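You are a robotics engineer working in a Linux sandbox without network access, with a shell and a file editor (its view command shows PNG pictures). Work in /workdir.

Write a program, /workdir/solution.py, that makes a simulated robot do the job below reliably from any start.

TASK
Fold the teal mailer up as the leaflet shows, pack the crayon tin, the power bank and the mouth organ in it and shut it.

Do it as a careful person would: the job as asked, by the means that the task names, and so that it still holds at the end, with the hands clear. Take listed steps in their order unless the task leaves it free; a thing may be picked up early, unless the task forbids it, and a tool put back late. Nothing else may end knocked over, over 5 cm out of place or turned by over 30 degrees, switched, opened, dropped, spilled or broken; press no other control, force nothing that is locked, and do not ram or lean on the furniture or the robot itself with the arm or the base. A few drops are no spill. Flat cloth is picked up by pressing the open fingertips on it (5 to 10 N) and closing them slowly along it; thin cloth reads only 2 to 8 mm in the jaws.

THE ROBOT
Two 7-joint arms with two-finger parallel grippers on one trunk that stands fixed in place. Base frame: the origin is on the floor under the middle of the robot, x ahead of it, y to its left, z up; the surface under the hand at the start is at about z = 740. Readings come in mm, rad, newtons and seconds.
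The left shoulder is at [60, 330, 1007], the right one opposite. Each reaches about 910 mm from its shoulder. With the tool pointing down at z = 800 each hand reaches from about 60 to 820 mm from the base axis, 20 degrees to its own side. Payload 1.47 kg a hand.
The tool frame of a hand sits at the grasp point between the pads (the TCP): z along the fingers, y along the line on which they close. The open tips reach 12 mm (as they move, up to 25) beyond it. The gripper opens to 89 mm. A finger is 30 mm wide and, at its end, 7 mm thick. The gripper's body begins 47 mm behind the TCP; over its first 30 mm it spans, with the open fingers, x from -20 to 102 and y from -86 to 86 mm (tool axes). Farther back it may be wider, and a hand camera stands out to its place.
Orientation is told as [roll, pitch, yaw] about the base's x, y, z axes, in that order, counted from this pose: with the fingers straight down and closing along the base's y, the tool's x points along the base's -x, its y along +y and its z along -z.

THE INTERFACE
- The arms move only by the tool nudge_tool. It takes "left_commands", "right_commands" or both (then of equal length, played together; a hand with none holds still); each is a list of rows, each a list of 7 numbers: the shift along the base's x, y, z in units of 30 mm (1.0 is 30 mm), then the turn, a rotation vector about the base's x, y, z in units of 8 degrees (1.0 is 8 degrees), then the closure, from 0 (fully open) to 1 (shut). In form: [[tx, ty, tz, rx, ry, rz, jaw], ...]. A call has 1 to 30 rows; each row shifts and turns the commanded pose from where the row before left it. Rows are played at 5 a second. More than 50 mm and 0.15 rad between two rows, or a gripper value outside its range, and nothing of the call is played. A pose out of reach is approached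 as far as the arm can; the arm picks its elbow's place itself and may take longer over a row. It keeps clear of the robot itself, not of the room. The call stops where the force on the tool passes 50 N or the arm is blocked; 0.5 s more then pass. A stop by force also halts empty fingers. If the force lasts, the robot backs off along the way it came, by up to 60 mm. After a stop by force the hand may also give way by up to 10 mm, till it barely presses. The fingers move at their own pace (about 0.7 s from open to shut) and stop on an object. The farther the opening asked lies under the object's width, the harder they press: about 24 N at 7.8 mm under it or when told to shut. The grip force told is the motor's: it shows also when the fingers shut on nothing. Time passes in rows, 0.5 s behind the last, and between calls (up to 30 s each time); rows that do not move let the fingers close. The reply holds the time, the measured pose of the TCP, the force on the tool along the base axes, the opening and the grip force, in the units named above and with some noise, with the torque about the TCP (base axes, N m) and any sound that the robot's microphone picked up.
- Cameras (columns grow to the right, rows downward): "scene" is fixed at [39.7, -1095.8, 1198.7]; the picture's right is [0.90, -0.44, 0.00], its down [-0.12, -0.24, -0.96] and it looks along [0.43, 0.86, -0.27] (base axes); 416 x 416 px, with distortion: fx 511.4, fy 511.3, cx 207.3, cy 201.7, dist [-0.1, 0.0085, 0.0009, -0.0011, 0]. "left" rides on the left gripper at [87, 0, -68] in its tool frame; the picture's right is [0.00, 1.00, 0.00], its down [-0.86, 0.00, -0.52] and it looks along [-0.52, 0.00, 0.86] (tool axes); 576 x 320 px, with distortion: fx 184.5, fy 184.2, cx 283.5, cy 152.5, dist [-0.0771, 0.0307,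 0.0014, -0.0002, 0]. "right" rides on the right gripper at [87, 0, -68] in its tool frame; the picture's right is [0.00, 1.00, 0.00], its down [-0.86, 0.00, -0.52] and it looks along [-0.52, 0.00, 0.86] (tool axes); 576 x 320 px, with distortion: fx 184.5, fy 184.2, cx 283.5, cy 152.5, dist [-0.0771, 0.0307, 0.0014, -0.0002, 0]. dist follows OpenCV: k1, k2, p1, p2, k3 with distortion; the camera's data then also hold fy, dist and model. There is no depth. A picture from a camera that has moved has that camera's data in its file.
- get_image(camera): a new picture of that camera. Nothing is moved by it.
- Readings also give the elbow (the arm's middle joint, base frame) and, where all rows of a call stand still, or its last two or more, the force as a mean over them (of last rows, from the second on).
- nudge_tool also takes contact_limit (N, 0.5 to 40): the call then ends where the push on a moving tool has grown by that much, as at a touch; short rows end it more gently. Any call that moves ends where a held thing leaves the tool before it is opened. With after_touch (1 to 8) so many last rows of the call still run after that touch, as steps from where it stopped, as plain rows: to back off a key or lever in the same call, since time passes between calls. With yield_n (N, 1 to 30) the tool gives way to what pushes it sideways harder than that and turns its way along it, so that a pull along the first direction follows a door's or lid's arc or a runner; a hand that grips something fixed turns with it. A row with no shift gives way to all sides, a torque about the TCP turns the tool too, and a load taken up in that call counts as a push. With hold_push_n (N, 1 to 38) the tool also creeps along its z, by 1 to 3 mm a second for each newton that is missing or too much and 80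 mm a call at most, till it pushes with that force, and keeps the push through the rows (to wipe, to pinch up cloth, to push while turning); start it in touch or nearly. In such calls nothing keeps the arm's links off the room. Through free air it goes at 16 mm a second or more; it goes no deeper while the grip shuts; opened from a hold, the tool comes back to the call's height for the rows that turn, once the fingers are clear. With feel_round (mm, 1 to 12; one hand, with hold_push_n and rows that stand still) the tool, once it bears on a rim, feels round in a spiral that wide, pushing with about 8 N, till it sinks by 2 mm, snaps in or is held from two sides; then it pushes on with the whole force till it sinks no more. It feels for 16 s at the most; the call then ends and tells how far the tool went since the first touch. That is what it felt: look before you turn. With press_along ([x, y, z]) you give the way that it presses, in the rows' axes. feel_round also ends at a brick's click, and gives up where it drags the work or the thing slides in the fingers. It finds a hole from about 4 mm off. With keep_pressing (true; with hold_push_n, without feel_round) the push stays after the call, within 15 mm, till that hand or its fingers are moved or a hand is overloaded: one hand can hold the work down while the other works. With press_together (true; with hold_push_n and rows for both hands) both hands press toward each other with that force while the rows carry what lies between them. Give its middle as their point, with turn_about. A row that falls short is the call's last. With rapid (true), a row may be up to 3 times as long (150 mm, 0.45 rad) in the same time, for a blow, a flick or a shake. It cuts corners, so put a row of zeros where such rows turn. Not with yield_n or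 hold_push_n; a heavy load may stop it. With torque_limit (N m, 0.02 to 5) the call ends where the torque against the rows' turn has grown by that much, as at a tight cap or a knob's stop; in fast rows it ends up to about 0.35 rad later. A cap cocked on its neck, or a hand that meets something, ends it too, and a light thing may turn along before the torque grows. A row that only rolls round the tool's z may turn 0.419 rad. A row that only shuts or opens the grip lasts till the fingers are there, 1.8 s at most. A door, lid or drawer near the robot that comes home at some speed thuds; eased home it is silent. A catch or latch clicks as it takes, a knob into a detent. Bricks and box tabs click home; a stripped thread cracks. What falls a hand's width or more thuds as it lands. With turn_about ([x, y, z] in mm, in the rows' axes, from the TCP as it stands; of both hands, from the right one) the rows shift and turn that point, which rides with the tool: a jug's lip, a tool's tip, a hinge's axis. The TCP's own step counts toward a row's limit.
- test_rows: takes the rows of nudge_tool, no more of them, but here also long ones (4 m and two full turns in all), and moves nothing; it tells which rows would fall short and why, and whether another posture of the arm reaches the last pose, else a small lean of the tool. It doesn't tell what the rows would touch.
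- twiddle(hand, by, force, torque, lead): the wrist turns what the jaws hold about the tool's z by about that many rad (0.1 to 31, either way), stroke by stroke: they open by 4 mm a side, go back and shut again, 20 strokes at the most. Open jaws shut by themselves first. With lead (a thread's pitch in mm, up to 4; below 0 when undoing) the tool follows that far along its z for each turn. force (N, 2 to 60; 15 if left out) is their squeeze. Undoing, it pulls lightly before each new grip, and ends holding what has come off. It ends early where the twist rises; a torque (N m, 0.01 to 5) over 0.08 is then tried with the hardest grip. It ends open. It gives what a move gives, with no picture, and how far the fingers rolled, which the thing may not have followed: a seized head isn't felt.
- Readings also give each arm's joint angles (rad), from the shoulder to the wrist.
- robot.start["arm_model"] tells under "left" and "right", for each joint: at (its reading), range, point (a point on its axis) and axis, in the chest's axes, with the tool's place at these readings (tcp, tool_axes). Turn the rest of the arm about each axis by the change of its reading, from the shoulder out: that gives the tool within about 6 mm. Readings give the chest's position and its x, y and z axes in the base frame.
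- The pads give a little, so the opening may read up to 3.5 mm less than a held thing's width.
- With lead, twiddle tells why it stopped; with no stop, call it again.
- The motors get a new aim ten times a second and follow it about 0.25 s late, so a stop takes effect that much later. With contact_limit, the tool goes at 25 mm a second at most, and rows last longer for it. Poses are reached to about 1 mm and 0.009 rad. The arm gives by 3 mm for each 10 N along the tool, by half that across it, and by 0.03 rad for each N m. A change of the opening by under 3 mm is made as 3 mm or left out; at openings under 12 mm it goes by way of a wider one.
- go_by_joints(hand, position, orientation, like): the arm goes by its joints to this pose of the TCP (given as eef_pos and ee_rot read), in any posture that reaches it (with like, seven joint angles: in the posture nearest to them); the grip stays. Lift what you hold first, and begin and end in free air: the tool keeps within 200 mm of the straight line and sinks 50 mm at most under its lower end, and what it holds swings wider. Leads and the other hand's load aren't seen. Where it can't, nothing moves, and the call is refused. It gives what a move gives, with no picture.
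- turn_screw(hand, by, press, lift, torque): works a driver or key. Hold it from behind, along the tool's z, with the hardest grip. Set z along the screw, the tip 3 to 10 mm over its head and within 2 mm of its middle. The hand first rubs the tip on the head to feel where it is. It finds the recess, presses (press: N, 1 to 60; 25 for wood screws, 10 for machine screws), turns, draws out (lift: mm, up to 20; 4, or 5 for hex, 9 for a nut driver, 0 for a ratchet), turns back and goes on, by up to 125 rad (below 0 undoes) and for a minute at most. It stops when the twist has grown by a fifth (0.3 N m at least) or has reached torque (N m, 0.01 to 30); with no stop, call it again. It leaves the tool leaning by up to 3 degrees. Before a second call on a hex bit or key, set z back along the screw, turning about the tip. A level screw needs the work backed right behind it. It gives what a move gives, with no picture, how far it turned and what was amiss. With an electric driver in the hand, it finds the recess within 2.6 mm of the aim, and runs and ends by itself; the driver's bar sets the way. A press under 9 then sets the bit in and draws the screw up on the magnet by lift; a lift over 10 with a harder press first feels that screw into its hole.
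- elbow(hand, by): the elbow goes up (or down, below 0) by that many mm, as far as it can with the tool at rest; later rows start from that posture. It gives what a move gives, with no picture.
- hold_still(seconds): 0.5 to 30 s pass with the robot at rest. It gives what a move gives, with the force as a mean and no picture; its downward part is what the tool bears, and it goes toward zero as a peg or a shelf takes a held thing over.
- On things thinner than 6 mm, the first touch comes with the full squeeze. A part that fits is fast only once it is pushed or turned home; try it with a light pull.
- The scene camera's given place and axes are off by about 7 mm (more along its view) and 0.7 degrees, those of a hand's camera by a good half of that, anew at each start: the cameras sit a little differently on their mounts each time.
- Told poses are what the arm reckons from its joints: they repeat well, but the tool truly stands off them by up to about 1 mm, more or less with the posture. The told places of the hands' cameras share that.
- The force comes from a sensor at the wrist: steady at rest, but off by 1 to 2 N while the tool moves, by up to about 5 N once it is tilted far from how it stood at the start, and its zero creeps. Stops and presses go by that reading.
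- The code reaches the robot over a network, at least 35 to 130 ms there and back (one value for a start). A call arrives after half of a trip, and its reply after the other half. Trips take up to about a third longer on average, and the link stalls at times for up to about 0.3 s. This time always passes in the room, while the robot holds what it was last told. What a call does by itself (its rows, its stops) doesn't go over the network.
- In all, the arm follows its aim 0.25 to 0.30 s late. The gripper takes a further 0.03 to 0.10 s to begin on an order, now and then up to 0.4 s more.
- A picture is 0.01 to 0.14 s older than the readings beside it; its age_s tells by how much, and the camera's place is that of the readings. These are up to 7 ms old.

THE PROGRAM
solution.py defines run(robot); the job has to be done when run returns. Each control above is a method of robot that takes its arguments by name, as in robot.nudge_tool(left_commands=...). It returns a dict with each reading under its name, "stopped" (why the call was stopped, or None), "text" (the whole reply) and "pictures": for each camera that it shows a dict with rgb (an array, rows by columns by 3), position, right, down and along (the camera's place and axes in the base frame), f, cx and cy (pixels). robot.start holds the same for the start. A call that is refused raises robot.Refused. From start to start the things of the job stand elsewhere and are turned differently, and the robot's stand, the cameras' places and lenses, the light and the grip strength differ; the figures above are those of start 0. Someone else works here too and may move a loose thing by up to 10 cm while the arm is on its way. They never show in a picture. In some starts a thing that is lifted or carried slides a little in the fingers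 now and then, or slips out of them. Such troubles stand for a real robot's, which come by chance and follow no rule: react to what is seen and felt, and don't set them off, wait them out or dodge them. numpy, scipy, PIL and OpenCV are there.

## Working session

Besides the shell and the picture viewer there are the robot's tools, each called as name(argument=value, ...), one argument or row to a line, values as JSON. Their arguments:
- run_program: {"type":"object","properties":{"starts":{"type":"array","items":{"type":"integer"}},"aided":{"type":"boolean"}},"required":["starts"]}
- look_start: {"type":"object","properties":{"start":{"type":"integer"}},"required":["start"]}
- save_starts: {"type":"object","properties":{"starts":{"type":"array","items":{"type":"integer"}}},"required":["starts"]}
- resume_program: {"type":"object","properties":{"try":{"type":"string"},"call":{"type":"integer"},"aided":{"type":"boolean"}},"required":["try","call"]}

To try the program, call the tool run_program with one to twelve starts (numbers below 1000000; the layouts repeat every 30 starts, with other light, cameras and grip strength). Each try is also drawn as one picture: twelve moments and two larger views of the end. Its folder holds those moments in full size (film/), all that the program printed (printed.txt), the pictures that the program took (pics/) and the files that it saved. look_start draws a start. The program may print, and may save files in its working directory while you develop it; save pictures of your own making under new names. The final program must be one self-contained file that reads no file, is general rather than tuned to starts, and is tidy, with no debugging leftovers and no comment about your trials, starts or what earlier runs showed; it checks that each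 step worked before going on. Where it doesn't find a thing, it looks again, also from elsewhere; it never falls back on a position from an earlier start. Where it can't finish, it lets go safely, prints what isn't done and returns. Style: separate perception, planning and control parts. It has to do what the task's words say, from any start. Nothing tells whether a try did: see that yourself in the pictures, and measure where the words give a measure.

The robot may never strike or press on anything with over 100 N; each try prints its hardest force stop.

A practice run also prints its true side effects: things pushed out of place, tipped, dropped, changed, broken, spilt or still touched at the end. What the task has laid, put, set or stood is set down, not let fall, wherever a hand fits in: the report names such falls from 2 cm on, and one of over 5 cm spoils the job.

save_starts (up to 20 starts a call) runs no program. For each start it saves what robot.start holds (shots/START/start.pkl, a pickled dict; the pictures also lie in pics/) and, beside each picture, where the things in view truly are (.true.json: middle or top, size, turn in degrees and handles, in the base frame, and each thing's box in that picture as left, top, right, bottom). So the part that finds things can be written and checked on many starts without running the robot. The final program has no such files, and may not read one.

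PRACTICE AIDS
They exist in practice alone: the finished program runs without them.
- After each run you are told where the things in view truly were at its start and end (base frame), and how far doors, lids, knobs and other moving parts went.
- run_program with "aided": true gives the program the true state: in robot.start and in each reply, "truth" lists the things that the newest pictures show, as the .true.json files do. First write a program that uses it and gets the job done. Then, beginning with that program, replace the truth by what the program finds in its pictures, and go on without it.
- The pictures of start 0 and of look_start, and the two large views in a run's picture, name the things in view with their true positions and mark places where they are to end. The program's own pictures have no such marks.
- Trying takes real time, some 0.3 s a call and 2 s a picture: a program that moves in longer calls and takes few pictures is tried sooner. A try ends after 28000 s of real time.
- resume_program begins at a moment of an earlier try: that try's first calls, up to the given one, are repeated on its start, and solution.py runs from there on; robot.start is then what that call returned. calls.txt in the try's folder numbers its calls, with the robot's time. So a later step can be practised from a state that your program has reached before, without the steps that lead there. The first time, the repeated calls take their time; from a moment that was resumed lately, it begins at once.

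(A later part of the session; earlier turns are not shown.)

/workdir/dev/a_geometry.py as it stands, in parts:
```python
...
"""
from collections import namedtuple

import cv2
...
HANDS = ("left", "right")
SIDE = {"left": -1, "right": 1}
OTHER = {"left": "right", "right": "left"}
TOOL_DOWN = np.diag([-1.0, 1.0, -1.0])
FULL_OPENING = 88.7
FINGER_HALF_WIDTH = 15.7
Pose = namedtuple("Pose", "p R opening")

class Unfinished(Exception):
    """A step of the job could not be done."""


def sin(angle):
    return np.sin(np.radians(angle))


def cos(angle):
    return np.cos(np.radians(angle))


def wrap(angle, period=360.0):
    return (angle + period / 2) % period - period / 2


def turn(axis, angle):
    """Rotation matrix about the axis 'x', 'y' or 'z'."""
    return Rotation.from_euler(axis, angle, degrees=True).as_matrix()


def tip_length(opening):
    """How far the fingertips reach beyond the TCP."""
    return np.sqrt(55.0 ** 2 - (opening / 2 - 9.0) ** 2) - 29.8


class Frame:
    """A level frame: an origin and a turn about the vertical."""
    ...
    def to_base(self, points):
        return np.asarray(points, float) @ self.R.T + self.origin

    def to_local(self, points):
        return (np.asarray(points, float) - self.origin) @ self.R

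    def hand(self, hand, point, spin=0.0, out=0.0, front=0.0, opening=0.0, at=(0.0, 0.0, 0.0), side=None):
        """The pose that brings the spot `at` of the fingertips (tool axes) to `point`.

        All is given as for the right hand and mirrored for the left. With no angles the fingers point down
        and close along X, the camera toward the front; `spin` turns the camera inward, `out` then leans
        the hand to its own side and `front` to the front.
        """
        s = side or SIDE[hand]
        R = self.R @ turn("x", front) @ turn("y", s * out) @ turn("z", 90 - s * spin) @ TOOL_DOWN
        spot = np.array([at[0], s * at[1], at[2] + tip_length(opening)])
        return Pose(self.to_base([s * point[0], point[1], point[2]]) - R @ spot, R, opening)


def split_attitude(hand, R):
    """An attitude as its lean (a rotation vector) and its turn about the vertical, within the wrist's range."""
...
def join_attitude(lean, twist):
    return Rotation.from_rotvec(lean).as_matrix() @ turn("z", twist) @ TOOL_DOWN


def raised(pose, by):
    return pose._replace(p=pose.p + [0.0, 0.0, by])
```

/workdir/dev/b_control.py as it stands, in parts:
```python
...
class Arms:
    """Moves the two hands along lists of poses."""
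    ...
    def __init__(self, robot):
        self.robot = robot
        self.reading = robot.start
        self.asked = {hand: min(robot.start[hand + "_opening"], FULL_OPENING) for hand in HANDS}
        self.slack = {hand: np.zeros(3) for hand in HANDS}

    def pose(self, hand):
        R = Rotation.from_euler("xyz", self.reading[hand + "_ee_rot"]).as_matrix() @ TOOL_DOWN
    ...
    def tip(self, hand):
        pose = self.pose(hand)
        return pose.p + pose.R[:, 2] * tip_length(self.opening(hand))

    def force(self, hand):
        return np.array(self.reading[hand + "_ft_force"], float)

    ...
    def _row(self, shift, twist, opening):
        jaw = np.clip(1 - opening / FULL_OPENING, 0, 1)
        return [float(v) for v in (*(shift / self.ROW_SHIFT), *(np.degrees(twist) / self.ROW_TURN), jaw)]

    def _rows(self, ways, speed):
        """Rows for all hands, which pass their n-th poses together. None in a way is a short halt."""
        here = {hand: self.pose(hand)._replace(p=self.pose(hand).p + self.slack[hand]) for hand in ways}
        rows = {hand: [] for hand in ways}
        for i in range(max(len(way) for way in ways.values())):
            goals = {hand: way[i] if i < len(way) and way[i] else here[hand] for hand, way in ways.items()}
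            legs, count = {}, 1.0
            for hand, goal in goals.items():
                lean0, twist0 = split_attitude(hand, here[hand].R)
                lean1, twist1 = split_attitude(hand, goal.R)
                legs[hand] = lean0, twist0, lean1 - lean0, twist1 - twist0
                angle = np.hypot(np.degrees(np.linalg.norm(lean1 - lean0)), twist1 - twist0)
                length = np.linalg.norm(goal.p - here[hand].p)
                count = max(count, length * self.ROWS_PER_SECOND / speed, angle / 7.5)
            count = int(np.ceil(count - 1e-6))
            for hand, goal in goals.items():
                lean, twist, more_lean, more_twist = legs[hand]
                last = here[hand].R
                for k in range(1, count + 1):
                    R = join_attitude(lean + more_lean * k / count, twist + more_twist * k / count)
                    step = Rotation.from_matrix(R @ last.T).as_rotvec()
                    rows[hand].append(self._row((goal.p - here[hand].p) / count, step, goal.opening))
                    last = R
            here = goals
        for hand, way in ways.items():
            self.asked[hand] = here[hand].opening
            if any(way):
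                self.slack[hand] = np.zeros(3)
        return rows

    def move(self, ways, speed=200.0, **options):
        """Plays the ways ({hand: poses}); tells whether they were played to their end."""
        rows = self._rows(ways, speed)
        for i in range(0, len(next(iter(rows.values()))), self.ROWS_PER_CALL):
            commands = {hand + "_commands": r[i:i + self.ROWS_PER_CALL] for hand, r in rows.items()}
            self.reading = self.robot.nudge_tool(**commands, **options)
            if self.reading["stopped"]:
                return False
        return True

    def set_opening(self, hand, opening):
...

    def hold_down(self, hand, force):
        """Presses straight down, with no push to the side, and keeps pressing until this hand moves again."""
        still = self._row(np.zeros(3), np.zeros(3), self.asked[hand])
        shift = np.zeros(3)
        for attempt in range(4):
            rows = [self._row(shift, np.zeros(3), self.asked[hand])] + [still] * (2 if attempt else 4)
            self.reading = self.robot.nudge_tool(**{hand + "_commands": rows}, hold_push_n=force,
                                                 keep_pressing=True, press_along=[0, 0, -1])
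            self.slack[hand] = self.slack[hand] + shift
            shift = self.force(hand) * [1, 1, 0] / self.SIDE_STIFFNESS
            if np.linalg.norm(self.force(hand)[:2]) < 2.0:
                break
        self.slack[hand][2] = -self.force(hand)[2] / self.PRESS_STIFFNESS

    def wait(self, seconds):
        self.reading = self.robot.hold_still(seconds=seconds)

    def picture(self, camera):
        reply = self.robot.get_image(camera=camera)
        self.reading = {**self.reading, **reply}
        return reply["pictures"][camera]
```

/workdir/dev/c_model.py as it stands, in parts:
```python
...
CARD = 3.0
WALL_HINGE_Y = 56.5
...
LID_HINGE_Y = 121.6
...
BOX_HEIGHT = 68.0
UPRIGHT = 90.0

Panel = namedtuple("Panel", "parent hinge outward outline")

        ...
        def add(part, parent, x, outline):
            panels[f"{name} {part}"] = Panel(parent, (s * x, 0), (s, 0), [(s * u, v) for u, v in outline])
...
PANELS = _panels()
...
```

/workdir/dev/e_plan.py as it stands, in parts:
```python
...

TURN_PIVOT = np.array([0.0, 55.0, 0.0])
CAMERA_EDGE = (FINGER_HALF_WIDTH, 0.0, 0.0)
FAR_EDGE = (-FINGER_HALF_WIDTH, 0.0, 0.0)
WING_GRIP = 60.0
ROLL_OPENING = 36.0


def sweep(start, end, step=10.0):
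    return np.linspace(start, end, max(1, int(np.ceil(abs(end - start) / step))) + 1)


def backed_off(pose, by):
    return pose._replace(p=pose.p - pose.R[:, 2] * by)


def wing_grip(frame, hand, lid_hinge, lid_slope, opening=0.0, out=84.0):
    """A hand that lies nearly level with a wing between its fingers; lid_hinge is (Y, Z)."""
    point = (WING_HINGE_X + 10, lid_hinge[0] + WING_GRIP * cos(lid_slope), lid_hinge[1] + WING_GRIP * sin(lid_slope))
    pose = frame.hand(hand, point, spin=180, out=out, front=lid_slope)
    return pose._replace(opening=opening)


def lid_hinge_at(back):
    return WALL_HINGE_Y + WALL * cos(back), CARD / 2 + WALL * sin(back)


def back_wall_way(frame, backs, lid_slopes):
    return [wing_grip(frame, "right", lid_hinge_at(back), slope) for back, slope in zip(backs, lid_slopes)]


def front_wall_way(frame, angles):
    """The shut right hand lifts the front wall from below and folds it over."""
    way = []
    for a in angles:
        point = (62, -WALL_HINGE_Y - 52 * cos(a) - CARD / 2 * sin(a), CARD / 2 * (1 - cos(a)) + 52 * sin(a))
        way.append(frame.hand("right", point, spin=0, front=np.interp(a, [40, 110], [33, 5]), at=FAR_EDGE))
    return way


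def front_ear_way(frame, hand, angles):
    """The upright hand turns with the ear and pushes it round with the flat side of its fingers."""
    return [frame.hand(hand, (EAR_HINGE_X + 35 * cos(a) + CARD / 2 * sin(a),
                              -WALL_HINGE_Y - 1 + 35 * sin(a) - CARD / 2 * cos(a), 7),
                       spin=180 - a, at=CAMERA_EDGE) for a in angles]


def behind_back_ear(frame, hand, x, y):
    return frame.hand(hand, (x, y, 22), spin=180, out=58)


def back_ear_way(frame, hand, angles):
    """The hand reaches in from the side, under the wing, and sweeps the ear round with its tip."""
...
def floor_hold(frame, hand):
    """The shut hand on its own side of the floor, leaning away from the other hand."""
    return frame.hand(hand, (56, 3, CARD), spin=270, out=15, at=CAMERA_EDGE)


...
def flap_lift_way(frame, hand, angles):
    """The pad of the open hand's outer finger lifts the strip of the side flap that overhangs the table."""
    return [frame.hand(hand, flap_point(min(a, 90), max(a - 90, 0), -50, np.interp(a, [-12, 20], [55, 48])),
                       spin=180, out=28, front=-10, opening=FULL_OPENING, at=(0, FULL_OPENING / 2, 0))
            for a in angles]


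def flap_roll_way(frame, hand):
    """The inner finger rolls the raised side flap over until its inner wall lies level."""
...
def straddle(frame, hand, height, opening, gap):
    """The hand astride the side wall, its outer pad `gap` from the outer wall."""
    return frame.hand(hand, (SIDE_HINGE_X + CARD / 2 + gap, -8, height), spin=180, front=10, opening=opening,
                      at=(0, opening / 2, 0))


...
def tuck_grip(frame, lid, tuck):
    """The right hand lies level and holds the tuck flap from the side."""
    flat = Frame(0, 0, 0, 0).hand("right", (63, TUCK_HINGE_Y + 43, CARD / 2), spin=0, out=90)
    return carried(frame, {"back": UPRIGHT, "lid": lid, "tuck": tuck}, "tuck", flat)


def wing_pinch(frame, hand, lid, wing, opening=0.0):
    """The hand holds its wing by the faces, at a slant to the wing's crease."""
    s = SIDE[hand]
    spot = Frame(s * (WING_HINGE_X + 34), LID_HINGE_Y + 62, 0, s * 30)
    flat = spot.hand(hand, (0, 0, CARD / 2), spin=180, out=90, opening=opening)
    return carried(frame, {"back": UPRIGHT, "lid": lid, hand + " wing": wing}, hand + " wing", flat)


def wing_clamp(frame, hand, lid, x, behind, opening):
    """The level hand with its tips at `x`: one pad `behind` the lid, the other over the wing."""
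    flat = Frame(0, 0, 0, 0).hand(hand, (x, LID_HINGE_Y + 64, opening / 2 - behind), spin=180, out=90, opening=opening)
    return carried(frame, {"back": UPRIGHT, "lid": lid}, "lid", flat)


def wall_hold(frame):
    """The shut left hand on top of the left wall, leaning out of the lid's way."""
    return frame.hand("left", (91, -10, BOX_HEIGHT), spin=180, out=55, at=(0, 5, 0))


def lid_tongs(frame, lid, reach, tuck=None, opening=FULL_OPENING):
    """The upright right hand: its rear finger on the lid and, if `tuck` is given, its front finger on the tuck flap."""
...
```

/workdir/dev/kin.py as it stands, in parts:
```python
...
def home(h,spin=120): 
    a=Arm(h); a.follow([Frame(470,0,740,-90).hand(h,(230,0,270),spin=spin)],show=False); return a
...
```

View /workdir/z.png

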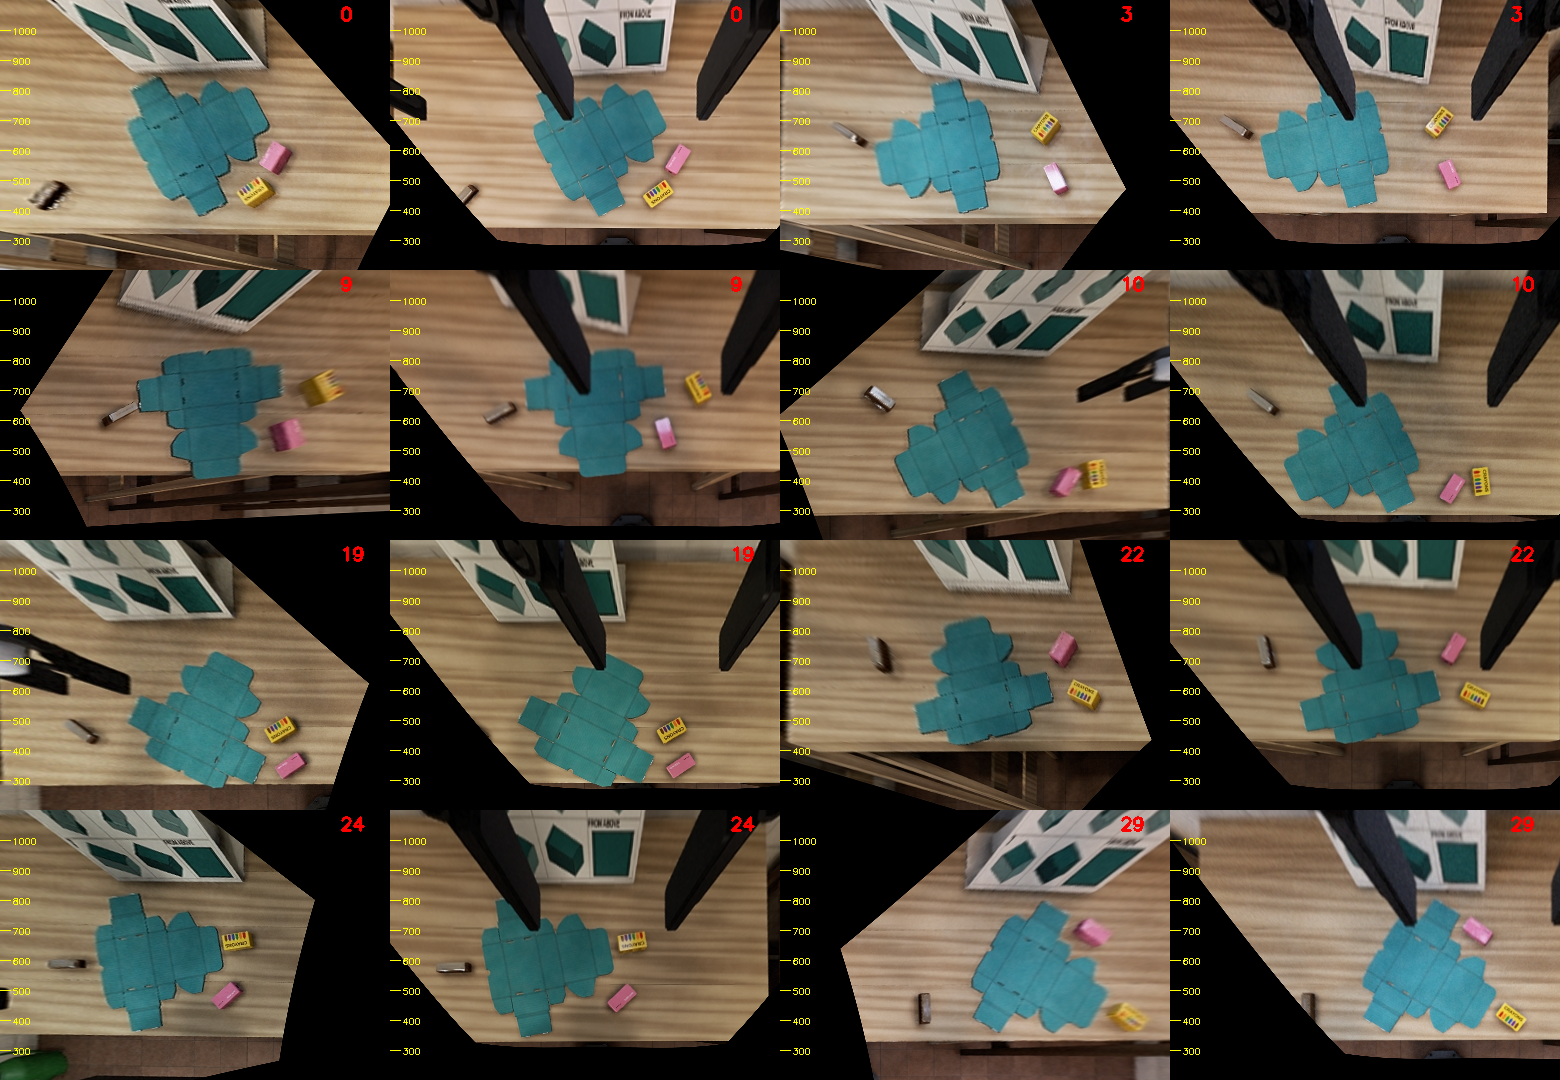

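```bash
cd /workdir && python3 - <<'E'
s=open('dev/a_geometry.py').read()
s=s.replace('from collections import namedtuple\n','import re\nfrom collections import namedtuple\n')
s=s.replace('''class Unfinished(Exception):
    """A step of the job could not be done."""
''','''class Mishap(Exception):
    """A motion did not go as planned; its step may be tried again."""


class Unfinished(Exception):
    """A step of the job could not be done."""
''')
s=s.replace('FULL_OPENING = 88.7','TABLE_HEIGHT = 740.0\nFULL_OPENING = 88.7')
s=s.replace('''    def hand(self, hand, point,''','''    def shifted(self, x, y, turned=0.0):
        """The frame that stands at (x, y) in this one."""
        return Frame(*self.to_base([x, y, 0.0]), self.yaw + turned)

    def place_of(self, other):
        """The x, y and turn of another frame in this one."""
        return (*self.to_local(other.origin)[:2], wrap(other.yaw - self.yaw))

    def hand(self, hand, point,''')
s+='''

def shifted(pose, frame, x=0.0, y=0.0, z=0.0):
    return pose._replace(p=pose.p + frame.R @ [x, y, z])


def backed_off(pose, by):
    return pose._replace(p=pose.p - pose.R[:, 2] * by)


def opened(pose, opening):
    return pose._replace(opening=opening)


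def sweep(start, end, step=10.0):
    return np.linspace(start, end, max(1, int(np.ceil(abs(end - start) / step))) + 1)
'''
open('dev/a_geometry.py','w').write(s)

s=open('dev/b_control.py').read()
i=s.index('    def _rows'); j=s.index('    def hold_down')
s=s[:i]+'''    def _rows(self, ways, speed):
        """Rows for all hands, which pass their n-th poses together, and the leg that each row belongs to."""
        here = {hand: self.pose(hand)._replace(p=self.pose(hand).p + self.slack[hand]) for hand in ways}
        rows, leg_of_row = {hand: [] for hand in ways}, []
        for i in range(max(len(way) for way in ways.values())):
            goals = {hand: way[i] if i < len(way) and way[i] else here[hand] for hand, way in ways.items()}
            legs, count = {}, 1.0
            for hand, goal in goals.items():
                lean0, twist0 = split_attitude(hand, here[hand].R)
                lean1, twist1 = split_attitude(hand, goal.R)
                legs[hand] = lean0, twist0, lean1 - lean0, twist1 - twist0
                angle = np.hypot(np.degrees(np.linalg.norm(lean1 - lean0)), twist1 - twist0)
                length = np.linalg.norm(goal.p - here[hand].p)
                count = max(count, length * self.ROWS_PER_SECOND / speed, angle / 7.5)
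            count = int(np.ceil(count - 1e-6))
            leg_of_row += [i] * count
            for hand, goal in goals.items():
                lean, twist, more_lean, more_twist = legs[hand]
                last = here[hand].R
                for k in range(1, count + 1):
                    R = join_attitude(lean + more_lean * k / count, twist + more_twist * k / count)
                    step = Rotation.from_matrix(R @ last.T).as_rotvec()
                    rows[hand].append(self._row((goal.p - here[hand].p) / count, step, goal.opening))
                    last = R
            here = goals
        for hand, way in ways.items():
            self.asked[hand] = here[hand].opening
            if any(way):
                self.slack[hand] = np.zeros(3)
        return rows, leg_of_row

    def _note(self, reply):
        self.reading = {**self.reading, "stopped": None, **reply}
        self.clicks += sum(line.count("click") for line in reply["text"].splitlines() if line.startswith("heard"))

    def _play(self, ways, speed, **options):
        """Plays the ways; returns why they were stopped and in which leg, or None."""
        rows, leg_of_row = self._rows(ways, speed)
        for i in range(0, len(leg_of_row), self.ROWS_PER_CALL):
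            commands = {hand + "_commands": r[i:i + self.ROWS_PER_CALL] for hand, r in rows.items()}
            self._note(self.robot.nudge_tool(**commands, **options))
            if self.reading["stopped"]:
                row = re.search(r"row (\\d+)", self.reading["stopped"])
                return self.reading["stopped"], leg_of_row[i + int(row.group(1)) - 1 if row else i]
        return None

    def move(self, ways, speed=200.0, carrying=False):
        """Plays the ways ({hand: poses}); None in a way is a short halt. Card that leaves the fingers is no mishap."""
        for _ in range(4):
            stop = self._play(ways, speed)
            if stop is None:
                return self._check_arrival(ways)
            reason, leg = stop
            if carrying or "left the tool" not in reason:
                raise Mishap(reason)
            ways = {hand: [next((pose for pose in way[leg::-1] if pose), None)] + way[leg + 1:]
                    for hand, way in ways.items()}
        raise Mishap("the motion was stopped again and again")

    def _check_arrival(self, ways):
        for hand, way in ways.items():
            goal = next((pose for pose in reversed(way) if pose), None)
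            if goal and np.linalg.norm(goal.p - self.pose(hand).p) > 25.0:
                raise Mishap(f"the {hand} hand fell short")

    def touch(self, hand, goal, force):
        """Goes slowly toward the goal until the hand meets something."""
        self._play({hand: [goal]}, 25.0, contact_limit=force)

    def travel(self, goals, height):
        """Up to `height` over the table, across, and down to the goals ({hand: pose})."""
        def lifted(pose):
            return raised(pose, max(0.0, TABLE_HEIGHT + height - pose.p[2]))
        self.move({hand: [lifted(self.pose(hand)), lifted(goal), goal] for hand, goal in goals.items()})

    def lift(self, hand, by):
        self.move({hand: [raised(self.pose(hand), by)]})

    def set_opening(self, hand, opening):
        self.move({hand: [opened(self.pose(hand), opening)]})

'''+s[j:]
s=s.replace('''        self.slack = {hand: np.zeros(3) for hand in HANDS}
''','''        self.slack = {hand: np.zeros(3) for hand in HANDS}
        self.clicks = 0
''')
s=s.replace('''    def hold_down(self, hand, force):
        """Presses straight down, with no push to the side, and keeps pressing until this hand moves again."""
''','''    def hold_down(self, hand, force):
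        """Presses straight down, with no push to the side, and keeps pressing until this hand moves again."""
''')
s=s.replace('''            self.reading = self.robot.nudge_tool(**{hand + "_commands": rows}, hold_push_n=force,
                                                 keep_pressing=True, press_along=[0, 0, -1])''','''            self._note(self.robot.nudge_tool(**{hand + "_commands": rows}, hold_push_n=force,
                                             keep_pressing=True, press_along=[0, 0, -1]))''')
s=s.replace("self.reading = self.robot.hold_still(seconds=seconds)","self._note(self.robot.hold_still(seconds=seconds))")
s=s[:s.index('    def picture')]+'''    def picture(self, hand):
        """A picture from the camera on this hand, with the hand's name and pose added."""
        self._note(self.robot.get_image(camera=hand))
        return {**self.reading["pictures"][hand], "hand": hand, "pose": opened(self.pose(hand), self.opening(hand))}
'''
open('dev/b_control.py','w').write(s)

s=open('dev/c_model.py').read()
s=s.replace('''Panel = namedtuple(''','''Thing = namedtuple("Thing", "name length width height")
THINGS = (Thing("crayon tin", 88.0, 50.0, 16.0), Thing("power bank", 90.0, 45.0, 16.0),
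          Thing("mouth organ", 100.0, 27.0, 18.0))

Panel = namedtuple(''')
s+='''

def along_outline(outline, spacing):
    """Points along a closed outline, each with the outward normal there."""
    corners = np.array(outline, float)
    sides = np.roll(corners, -1, 0) - corners
    handedness = np.sign(np.sum(corners[:, 0] * sides[:, 1] - corners[:, 1] * sides[:, 0]))
    points, normals = [], []
    for corner, side in zip(corners, sides):
        length = np.linalg.norm(side)
        count = max(1, round(length / spacing))
        points += [corner + side * (k + 0.5) / count for k in range(count)]
        normals += [handedness * np.array([side[1], -side[0]]) / length] * count
    return np.array(points), np.array(normals)
'''
open('dev/c_model.py','w').write(s)

s=open('dev/e_plan.py').read()
i=s.index('TURN_PIVOT'); j=s.index('def wing_grip')
s=s[:i]+'''CAMERA_EDGE = (FINGER_HALF_WIDTH, 0.0, 0.0)
FAR_EDGE = (-FINGER_HALF_WIDTH, 0.0, 0.0)
SKIM = 0.3
WING_GRIP = 60.0
ROLL_OPENING = 36.0
FRONT_OVERHANGS = 87.0
SIDES_OVERHANG = 24.0
WORK_HALF_WIDTH = 365.0
BLANK_MIDDLE = (0.0, 58.0, 0.0)

Stroke = namedtuple("Stroke", "pin angle hand spot normal")


class TurningPlanner:
    """Brings the flat blank round in strokes: one fingertip pins it while the other swings it about that pin.

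    Places are complex numbers in the table's frame: real to the right, imaginary back from the near edge.
    """

    STEP, STEPS, BEAM, DEPTH = 8.0, 11, 50, 8
    REACH, SHOULDER = 685.0, (60.0, 330.0)
    HALF_PINS = np.array([78 + 44j, 78 - 44j, 76 - 106j, 76 + 108j, 68 + 217j, 146 + 42j, 146 - 42j,
                          212 + 37j, 212 - 37j, 48 + 275j])
    HALF_SPOTS = np.array([205 - 51.6j, 205 + 51.6j, 141 - 85j, 141 + 85j, 65 - 120.5j, 138 + 189j, 78 + 256j,
                           40 + 289.5j])
    HALF_NORMALS = np.array([-1j, 1j, 1, 1, -1j, 1, 1, 1j])
    PINS, SPOTS, NORMALS = (np.r_[half, -half.conj()] for half in (HALF_PINS, HALF_SPOTS, HALF_NORMALS))
    RIM = np.concatenate([along_outline(panel.outline, 30.0)[0] @ [1, 1j] for name, panel in PANELS.items()
                          if name.endswith(("ear", "wing", "inner", "tuck", "front"))])

    def __init__(self, table, free_depth, obstacles):
        """free_depth gives for each x how far back the table is free; obstacles are the frames of loose things."""
        self.table, self.free_depth = table, free_depth
        self.obstacles = [complex(*table.place_of(frame)[:2]) for frame in obstacles]

    @staticmethod
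    def arrived(x, y, yaw, slack=0.0):
        return abs(x) <= 22 + slack and 60 - slack <= y <= 190 + slack and abs(yaw) <= 8.5 + slack / 3

    def _room(self, points):
        room = np.minimum(self.free_depth(points.real) - 12 - points.imag, 480 - abs(points.real))
        for obstacle in self.obstacles:
            room = np.minimum(room, abs(points - obstacle) - 62)
        return room

    def _reaches(self, hand, points):
        across = SIDE[hand] * points.real
        ahead = points.imag + self.table.origin[0] - self.SHOULDER[0]
        return (np.hypot(ahead, across - self.SHOULDER[1]) < self.REACH) & (across > -120) & (ahead > 170)

    def _strokes(self, origin, yaw):
        """Yields every possible stroke with the origin and the yaw that it leads to."""
        facing = np.exp(1j * np.radians(yaw))
        pins = (origin + self.PINS * facing)[:, None, None]
        least_room = min(0.0, self._room(origin + self.RIM * facing).min()) - 1.0
        for sense in (1, -1):
            first = self.STEP - wrap(sense * yaw, self.STEP)
            angles = sense * np.r_[0.0, first + self.STEP * np.arange(self.STEPS)]
            turns = np.exp(1j * np.radians(angles))[None, :, None]

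            def swung(points):
                return pins + (origin + np.atleast_1d(points) * facing - pins) * turns
            rim, fingers = swung(self.RIM), swung(self.SPOTS + 18 * self.NORMALS)
            lies_well = ((self._room(rim).min(2) >= least_room) & (rim.imag.min(2) > -105)
                         & (swung(1j * BLANK_MIDDLE[1])[..., 0].imag > 100))
            levers = sense * ((self.SPOTS - self.PINS[:, None]).conj() * -self.NORMALS).imag
            usable = (lies_well[..., None] & (levers[:, None] >= 100) & (pins.imag > 25)
                      & (self._room(fingers) > 35) & (abs(fingers - pins) > 150))
            origins = swung(0j)[..., 0]
            scores = np.array([levers[:, None] * np.logical_and.accumulate(
                usable & self._reaches(hand, fingers) & self._reaches(OTHER[hand], pins)
                & (SIDE[hand] * (fingers - pins).real > 70), axis=1) for hand in HANDS])
            for p, k in zip(*np.nonzero(scores.max((0, 3)) > 0)):
                if k:
                    h, e = np.unravel_index(scores[:, p, k].argmax(), (2, len(self.SPOTS)))
                    yield (Stroke(self.PINS[p], angles[k], HANDS[h], self.SPOTS[e], self.NORMALS[e]),
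                           origins[p, k], wrap(yaw + angles[k]))

    def plan(self, blank):
        """The fewest strokes that bring the blank in front of the robot, or those that get it nearest."""
        def remaining(entry):
            _, origin, yaw = entry
            middle = origin + 1j * BLANK_MIDDLE[1] * np.exp(1j * np.radians(yaw))
            return abs(yaw) / 60 + abs(middle - 175j) / 70

        x, y, yaw = self.table.place_of(blank)
        beam, best = [([], complex(x, y), yaw)], None
        for _ in range(self.DEPTH):
            reached = {}
            for strokes, origin, yaw in beam:
                for stroke, new_origin, new_yaw in self._strokes(origin, yaw):
                    cell = round(new_origin.real / 20), round(new_origin.imag / 20), round(new_yaw / self.STEP)
                    reached.setdefault(cell, (strokes + [stroke], new_origin, new_yaw))
            ranked = sorted(reached.values(), key=remaining)
            for strokes, origin, yaw in ranked:
                if self.arrived(origin.real, origin.imag, yaw):
                    return strokes
            if ranked and (best is None or remaining(ranked[0]) < remaining(best)):
                best = ranked[0]
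            beam = ranked[:self.BEAM]
        return best[0] if best else []


def parking_place(table, thing_frame, blank, others):
    """The nearest free place beside the working space, on the thing's own side."""
    x, y, _ = table.place_of(thing_frame)
    rim = blank.to_base(np.c_[TurningPlanner.RIM.real, TurningPlanner.RIM.imag, 0 * TurningPlanner.RIM.real])
    farthest = min(330.0, 690.0 - table.origin[0])

    def cost(place):
        spot = table.to_base([*place, 0.0])
        crowding = sum(max(0.0, 135 - np.linalg.norm(spot - other.origin)) for other in others)
        crowding += max(0.0, 110 - np.linalg.norm(rim - spot, axis=1).min())
        return 10 * crowding + np.hypot(place[0] - x, place[1] - y)
    return table.shifted(*min(((np.sign(x) * u, v) for u in (410, 435, 460, 485) for v in sweep(75, farthest, 20)),
                              key=cost))


def upright(table, hand, point, direction, nearest_spin, opening=0.0):
    """The hand pointing down at a point of the base frame, its flat sides facing along `direction` (a base yaw)."""
    spin = nearest_spin + wrap(SIDE[hand] * (table.yaw + 90 - direction) - nearest_spin, 180)
    return Frame(*point, table.yaw).hand(hand, (0, 0, 0), spin=spin, opening=opening)


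def viewpoint(table, mailer, hand):
    """High beside the mailer, the camera looking across it."""
    x, y, _ = table.to_local(mailer.to_base(BLANK_MIDDLE))
    over = table.shifted(np.clip(x, -120, 120), min(y, 630 - table.origin[0]))
    return over.hand(hand, (130, 0, 240), spin=270, out=15, opening=FULL_OPENING)


def survey_poses(hand):
    """Places from which the hand, turned four ways, sees the whole table."""
    ahead = Frame(0, 0, TABLE_HEIGHT, -90)
    return [ahead.hand(hand, point, spin=spin, opening=FULL_OPENING)
            for point, spin in (((200, 480, 270), 0), ((260, 560, 270), 90), ((200, 570, 250), 180),
                                ((200, 560, 250), 270))]


def stroke_ways(table, blank, stroke):
    """The pinning hand's pose, and the pushing hand's way from beside the card's edge to the stroke's end."""
    pin = blank.shifted(stroke.pin.real, stroke.pin.imag)
    direction = blank.yaw + np.degrees(np.angle(stroke.normal))
    midway = upright(table, stroke.hand, pin.origin, direction + stroke.angle / 2, 160)

    def pusher(angle, gap):
        arm = stroke.spot + (FINGER_HALF_WIDTH + gap) * stroke.normal - stroke.pin
        point = pin.shifted(0, 0, angle).to_base([arm.real, arm.imag, SKIM + tip_length(0)])
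        return Pose(point, turn("z", angle - stroke.angle / 2) @ midway.R, 0.0)
    return (upright(table, OTHER[stroke.hand], pin.origin + [0, 0, 0.5], table.yaw, 270),
            [pusher(0, 10)] + [pusher(angle, 0) for angle in sweep(0, stroke.angle, 3)] + [pusher(stroke.angle, 6)])


def side_flap_push(frame, hand, sense, gap=0.0):
    """The shut hand at the rear edge of its side flap (sense -1) or at the front edge (sense 1)."""
    return frame.hand(hand, (200, -sense * (52 + FINGER_HALF_WIDTH + gap), SKIM), spin=180)


def front_wall_push(frame, hand, gap):
    return frame.hand(hand, (70, -WALL_HINGE_Y - CARD / 2 - FINGER_HALF_WIDTH - gap, 7), spin=180, out=15)


'''+s[j:]
open('dev/e_plan.py','w').write(s)
E
cat > dev/f_job.py <<'E'


# ============================================================================================= job

class Job:
    """Folds, packs and shuts the mailer, and looks after each step whether it has worked."""

    def __init__(self, robot):
        self.arms = Arms(robot)
        self.eyes = Eyes()
        self.table = self.free_depth = self.mailer = None
        self.folds = {name: 0.0 for name in PANELS}
        self.places = {}
        self.packed = []
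        self.locked = set()
        self.held = None

    def steps(self):
        """Each step as what it is, its action, and the test that it is done."""
        def between(crease, low, high):
            return lambda: low <= self.folds[crease] <= high

        def doing(action, *arguments):
            return lambda: action(*arguments)

        steps = [("lay the blank out at the table's edge", self.lay_out, lambda: self.lies_at(FRONT_OVERHANGS)),
                 ("fold the back wall up", self.fold_back_wall, between("back", 70, 110)),
                 ("fold the front wall up", self.fold_front_wall, between("front", 70, 110))]
        for hand in ("right", "left"):
            steps += [(f"fold the {hand} front ear in", doing(self.fold_front_ear, hand),
                       between(f"{hand} front ear", 65, 130)),
                      (f"fold the {hand} back ear in", doing(self.fold_back_ear, hand),
                       between(f"{hand} back ear", 65, 130))]
        for hand in ("right", "left"):
            steps.append((f"roll the {hand} side wall over and lock it", doing(self.roll_side_wall, hand),
                          doing(self.locked.__contains__, hand)))
        steps.append(("push the box onto the table", self.push_back, lambda: self.lies_at(self.packing_depth(), 25)))
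        for thing in THINGS:
            steps.append((f"pack the {thing.name}", doing(self.pack, thing), doing(self.packed.__contains__, thing)))
        return steps + [("fold the tuck flap", self.crease_tuck, between("tuck", 65, 120)),
                        ("fold the wings", self.crease_wings,
                         lambda: min(self.folds[f"{hand} wing"] for hand in HANDS) > 80),
                        ("shut the lid", self.shut_lid, lambda: self.folds["lid"] > 82 and self.folds["tuck"] > 70)]

    def run(self):
        steps = self.steps()
        try:
            self.survey()
            while steps:
                self.attempt(*steps[0])
                steps.pop(0)
        except (Unfinished, Mishap, self.arms.robot.Refused) as trouble:
            self.let_go()
            print(f"Stopped: {trouble}. Not done: {'; '.join(what for what, _, _ in steps)}.")

    def attempt(self, what, action, done, tries=4):
        for _ in range(tries):
            if done():
                return
            try:
                action()
            except Mishap as mishap:
                print(f"While trying to {what}: {mishap}")
                self.let_go()
                self.look(*self.loose_creases())
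        if not done():
            raise Unfinished(f"could not {what}")

    def let_go(self):
        """Sets down what is carried, and takes both hands up and away."""
        arms = self.arms
        if self.held and arms.opening(self.held) > 15:
            arms.touch(self.held, raised(arms.pose(self.held), TABLE_HEIGHT - arms.tip(self.held)[2]), 4)
        self.held = None
        for hand in HANDS:
            here = opened(arms.pose(hand), min(FULL_OPENING, arms.opening(hand) + 12))
            if arms.tip(hand)[2] < TABLE_HEIGHT + 220:
                away = backed_off(here, 80)
                try:
                    arms.move({hand: [here, None, None, away, raised(away, 90)]}, speed=80)
                except Mishap as mishap:
                    print(f"While taking the {hand} hand away: {mishap}")

    # ----------------------------------------------------------------------------------- looking

    def survey(self):
        """Looks over the whole table: for its edge, the blank and the things."""
        pictures = self.survey_pictures()
        self.mailer = self.eyes.find_blank(pictures)
        self.table, self.free_depth = self.eyes.find_table(pictures)
        self.note_things(pictures)

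    def survey_pictures(self):
        pictures = []
        for left, right in zip(survey_poses("left"), survey_poses("right")):
            self.arms.travel({"left": left, "right": right}, 240)
            pictures += [self.arms.picture(hand) for hand in HANDS]
        return pictures

    def note_things(self, pictures):
        for thing in THINGS:
            if thing not in self.packed:
                self.places[thing] = self.eyes.find_thing(thing, pictures, self.mailer, self.folds)

    def loose_creases(self):
        return [name for name, panel in PANELS.items() if panel.parent and name.split()[0] not in self.locked
                or name.endswith("wing")]

    def look(self, *creases, **expected):
        """Measures from above where the mailer lies and how far the named creases are folded."""
        self.arms.travel({hand: viewpoint(self.table, self.mailer, hand) for hand in HANDS}, 235)
        pictures = [self.arms.picture(hand) for hand in HANDS]
        self.mailer, self.folds = self.eyes.measure_mailer(pictures, self.mailer, self.folds, creases)

    def lies_at(self, depth, tolerance=4.0):
        x, y, yaw = self.table.place_of(self.mailer)
        return abs(x) < 60 and abs(y - depth) < tolerance and abs(yaw) < tolerance / 2

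    def packing_depth(self):
        return max(480 - self.table.origin[0], 70.0)

    # ---------------------------------------------------------------------------- moving things

    def pick(self, thing, nearest_spin):
        """Takes a thing by its long sides and lifts it just clear of the others. Returns the hand."""
        arms = self.arms
        for _ in range(5):
            if self.places[thing] is None:
                self.note_things(self.survey_pictures())
                continue
            place = self.places[thing]
            hand = "right" if self.table.place_of(place)[0] > 0 else "left"
            grasp = upright(self.table, hand, place.origin + [0, 0, 4], place.yaw, nearest_spin, thing.width)
            arms.travel({hand: opened(raised(grasp, 75), FULL_OPENING), OTHER[hand]: self.aside(OTHER[hand])}, 215)
            seen = self.places[thing] = self.eyes.find_thing(thing, [arms.picture(hand)], self.mailer, self.folds)
            if seen and np.linalg.norm(seen.origin - place.origin) < 20 and abs(wrap(seen.yaw - place.yaw, 180)) < 20:
                break
        else:
            raise Mishap(f"the {thing.name} was not found")
        grasp = Pose(grasp.p + seen.origin - place.origin, turn("z", wrap(seen.yaw - place.yaw, 180)) @ grasp.R,
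                     thing.width + 22)
        arms.move({hand: [raised(grasp, 28), None]}, speed=150)
        arms.touch(hand, grasp, 8)
        if arms.pose(hand).p[2] > grasp.p[2] + 6:
            raise Mishap(f"the fingers met something beside the {thing.name}")
        arms.set_opening(hand, thing.width - 8)
        self.held = hand
        arms.move({hand: [opened(raised(grasp, 24), thing.width - 8), None]}, speed=80, carrying=True)
        self.check_grip(thing)
        return hand

    def aside(self, hand):
        pose = viewpoint(self.table, self.mailer, hand)
        return shifted(pose, self.table, x=SIDE[hand] * 90)

    def check_grip(self, thing):
        if abs(self.arms.opening(self.held) - thing.width + 1) > 5:
            raise Mishap(f"the {thing.name} is not in the fingers")

    def set_down(self, thing, pose):
        """Lowers the held thing until it stands, which should be at `pose`, and lets go."""
        arms, hand = self.arms, self.held
        self.check_grip(thing)
        arms.touch(hand, raised(pose, -5), 3)
        if arms.pose(hand).p[2] > pose.p[2] + 12:
            return False
        arms.set_opening(hand, thing.width + 10)
        self.held = None
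        arms.move({hand: [raised(arms.pose(hand), 90)]}, speed=120)
        return True

    def clear_space(self):
        """Moves the things that lie in the way of the blank or the hands to the side."""
        for thing in THINGS:
            place = self.places[thing]
            if place and abs(self.table.place_of(place)[0]) < WORK_HALF_WIDTH:
                hand = self.pick(thing, 180)
                others = [frame for other, frame in self.places.items() if frame and other != thing]
                spot = parking_place(self.table, self.places[thing], self.mailer, others)
                here = self.arms.pose(hand)
                over = here._replace(p=np.array([*spot.origin[:2], here.p[2]]))
                self.arms.move({hand: [over, None]}, speed=150, carrying=True)
                self.places[thing] = Frame(*spot.origin, self.places[thing].yaw)
                if not self.set_down(thing, raised(over, -24)):
                    raise Mishap(f"the {thing.name} did not reach the table")

    def pack(self, thing):
        """Lays a thing on those already in the box: the wide ones from front to back, the narrow one across."""
        arms = self.arms
        spin = 0 if thing.width > 35 else 270
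        hand = self.pick(thing, 65 if spin == 0 else 205)
        level = CARD + sum(other.height for other in self.packed) + 4

        def at(x, z):
            return opened(self.mailer.hand(hand, (x, 4, z), spin=spin, opening=thing.width), thing.width - 8)
        beside, high = at(175, 28), BOX_HEIGHT + 14
        turned = arms.pose(hand)._replace(R=beside.R)
        arms.move({hand: [turned, beside]}, speed=150, carrying=True)
        self.check_grip(thing)
        arms.picture(hand)
        arms.move({hand: [at(175, high), at(0, high), None]}, speed=150, carrying=True)
        if not self.set_down(thing, at(0, level)):
            arms.move({hand: [at(0, high + 15), at(200, high + 15), at(200, 40)]}, speed=120, carrying=True)
            self.places[thing] = self.mailer.shifted(SIDE[hand] * 200, 4, 90 + spin)
            raise Mishap(f"the {thing.name} met the box's rim")
        arms.picture(hand)
        self.packed.append(thing)
        self.look()

    # --------------------------------------------------------------------------- moving the mailer

    def lay_out(self):
        """Turns the blank until its lid points away from the robot and its front wall overhangs the table."""
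        self.clear_space()
        self.look()
        for _ in range(12):
            if TurningPlanner.arrived(*self.table.place_of(self.mailer), slack=12):
                break
            obstacles = [frame for frame in self.places.values() if frame]
            strokes = TurningPlanner(self.table, self.free_depth, obstacles).plan(self.mailer)
            if not strokes:
                raise Mishap("there is no room to turn the blank")
            self.swing(strokes[0])
        else:
            raise Mishap("the blank does not come round")
        self.slide_to(FRONT_OVERHANGS)

    def swing(self, stroke):
        arms, pusher, pinner = self.arms, stroke.hand, OTHER[stroke.hand]
        pin, way = stroke_ways(self.table, self.mailer, stroke)
        arms.travel({pinner: raised(pin, 60), pusher: raised(way[0], 60)}, 200)
        arms.move({pinner: [raised(pin, 8)], pusher: [raised(way[0], 8)]}, speed=120)
        arms.move({pinner: [pin], pusher: [way[0]]}, speed=30)
        arms.move({pinner: [None], pusher: way[1:]}, speed=55)
        arms.move({pinner: [raised(pin, 40)], pusher: [raised(way[-1], 40)]})
        swung = self.mailer.shifted(stroke.pin.real, stroke.pin.imag, stroke.angle)
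        self.mailer = swung.shifted(-stroke.pin.real, -stroke.pin.imag)
        self.look()

    def slide_to(self, depth):
        """Both hands draw or push the mailer by its side flaps, square to the table, to `depth` behind the edge."""
        for _ in range(3):
            if self.lies_at(depth):
                return
            x, y, yaw = self.table.place_of(self.mailer)
            aim = depth if abs(y - depth) > 3 + 1.5 * abs(yaw) else depth - np.sign(depth - y) * (8 + 2 * abs(yaw))
            if abs(y - depth) <= 3 + 1.5 * abs(yaw):
                aim = y + np.sign(y - depth or 1) * (8 + 2 * abs(yaw))
            goal, sense = self.table.shifted(x, aim), np.sign(aim - y)
            starts = {hand: side_flap_push(self.mailer, hand, sense, 9) for hand in HANDS}
            self.arms.travel({hand: raised(starts[hand], 8) for hand in HANDS}, 215)
            self.arms.move({hand: [starts[hand]] for hand in HANDS}, speed=30)
            self.arms.move({hand: [side_flap_push(goal, hand, sense), None] for hand in HANDS}, speed=40)
            ends = {hand: side_flap_push(goal, hand, sense, 5) for hand in HANDS}
            self.arms.move({hand: [ends[hand], raised(ends[hand], 60)] for hand in HANDS})
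            self.mailer = goal
            self.look()

    def push_back(self):
        """Both hands push the box by its front wall to where it is packed and shut."""
        arms, box = self.arms, self.mailer
        x, y, _ = self.table.place_of(box)
        goal = self.table.shifted(x, max(y + 5, self.packing_depth()))
        arms.travel({hand: raised(front_wall_push(box, hand, 14), 95) for hand in HANDS}, 200)
        arms.move({hand: [front_wall_push(box, hand, 14)] for hand in HANDS}, speed=120)
        arms.move({hand: [front_wall_push(goal, hand, 0), None] for hand in HANDS}, speed=50)
        arms.move({hand: [front_wall_push(goal, hand, 14), raised(front_wall_push(goal, hand, 14), 100)]
                   for hand in HANDS})
        self.mailer = goal
        self.look("lid")

    # ------------------------------------------------------------------------------------ folding

    def hold(self, hand, pose, force):
        self.arms.move({hand: [raised(pose, 25), raised(pose, 6)]}, speed=150)
        self.arms.move({hand: [raised(pose, -1)]}, speed=30)
        self.arms.hold_down(hand, force)

    def fold_back_wall(self):
        """Pressing the overhang rocks the lid off the table; the right hand takes its wing and folds the wall over."""
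        arms, box = self.arms, self.mailer
        self.slide_to(FRONT_OVERHANGS)
        box = self.mailer
        edge, tilt = -self.table.place_of(box)[1], 16.0
        lever = LID_HINGE_Y - edge

        def rocker(z):
            return box.hand("left", (50, edge - 22, z), at=FAR_EDGE)

        def holder(z):
            return box.hand("left", (55, -42, z), spin=10, front=20, at=CAMERA_EDGE)
        grip = wing_grip(box, "right", (edge + lever * cos(tilt), lever * sin(tilt)), tilt, 60)
        arms.travel({"left": rocker(12), "right": backed_off(grip, 75)}, 150)
        arms.move({"left": [rocker(-9.5), None]}, speed=15)
        arms.move({"left": [None], "right": [grip]}, speed=100)
        arms.move({"left": [None], "right": [opened(grip, 0)]})
        arms.move({"left": [rocker(40), holder(45), holder(22)]}, speed=150)
        arms.move({"left": [holder(2)], "right": back_wall_way(box, [34], [30])}, speed=20)
        arms.hold_down("left", 28)
        for start, end in ((34, 90), (90, 135), (135, 146), (146, 151), (151, 156)):
            backs = sweep(start, end, 6)[1:]
            slopes = np.interp(backs, [34, 60, 85, 110, 156], [30, 52, 68, 74, 82])
            arms.move({"right": back_wall_way(box, backs, slopes) + [None]}, speed=40)
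        arms.wait(20)
        backs = sweep(156, 92, 6)
        arms.move({"right": back_wall_way(box, backs, np.interp(backs, [92, 156], [56, 82])) + [None]}, speed=60)
        arms.set_opening("right", 30)
        arms.move({"right": [backed_off(arms.pose("right"), 80)]})
        arms.lift("left", 30)
        self.folds.update({"back": UPRIGHT, "lid": -42, "left back ear": -42, "right back ear": -42})
        self.look("back", "lid", "left back ear", "right back ear")

    def fold_front_wall(self):
        arms, box = self.arms, self.mailer
        holder = box.hand("left", (58, 20, CARD))
        way = front_wall_way(box, [-12])
        start = shifted(way[0], box, y=-22)
        arms.travel({"left": box.hand("left", (110, -20, 200)), "right": box.hand("right", (130, -100, 200))}, 200)
        arms.move({"left": [raised(holder, 120), raised(holder, 40)],
                   "right": [box.hand("right", (120, -120, 100), spin=10, front=10), raised(start, 50)]})
        self.hold("left", holder, 30)
        arms.move({"right": [start, None] + way}, speed=100)
        for begin, end in ((-12, 135), (135, 148), (148, 153)):
            arms.move({"right": front_wall_way(box, sweep(begin, end)) + [None]}, speed=50)
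        arms.wait(20)
        way = front_wall_way(box, sweep(153, 68))
        arms.move({"right": way + [raised(way[-1], 60)]}, speed=80)
        arms.lift("left", 90)
        self.folds.update({"front": UPRIGHT, "left front ear": -24, "right front ear": -24})
        self.look("front", "left front ear", "right front ear")

    def fold_front_ear(self, hand):
        arms, box, other = self.arms, self.mailer, OTHER[hand]
        holder, way = floor_hold(box, other), front_ear_way(box, hand, [-42])
        arms.travel({other: raised(holder, 80), hand: raised(way[0], 80)}, 215)
        self.hold(other, holder, 25)
        arms.move({hand: way + [None]})
        arms.move({hand: front_ear_way(box, hand, sweep(-42, 151, 7)[1:]) + [None]}, speed=60)
        arms.wait(10)
        way = front_ear_way(box, hand, sweep(151, 70, 7))
        arms.move({hand: way + [raised(way[-1], 70)]}, speed=100)
        arms.move({hand: [box.hand(hand, (170, -50, 150), spin=150)], other: [raised(holder, 90)]})
        self.folds[f"{hand} front ear"] = UPRIGHT
        self.look("front", f"{hand} front ear")

    def fold_back_ear(self, hand):
        arms, box, other = self.arms, self.mailer, OTHER[hand]
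        holder = floor_hold(box, other)

        def behind(x, y):
            return behind_back_ear(box, hand, x, y)
        arms.travel({other: raised(holder, 80), hand: raised(behind(195, 118), 20)}, 215)
        self.hold(other, holder, 25)
        arms.move({hand: [behind(170, 118), behind(124, 118), None]})
        arms.move({hand: [behind(126, 70)] + back_ear_way(box, hand, sweep(45, 90, 12)) + [None]}, speed=50)
        arms.move({hand: back_ear_way(box, hand, sweep(90, 153, 12)[1:]) + [None]}, speed=50)
        arms.wait(10)
        way = back_ear_way(box, hand, sweep(153, 70, 12))
        arms.move({hand: way + [backed_off(way[-1], 80)]}, speed=100)
        arms.lift(other, 90)
        self.folds[f"{hand} back ear"] = UPRIGHT
        self.look("back", "lid", f"{hand} back ear")

    def roll_side_wall(self, hand):
        """Lifts the side flap where it overhangs, rolls it over the ears and presses its tabs home."""
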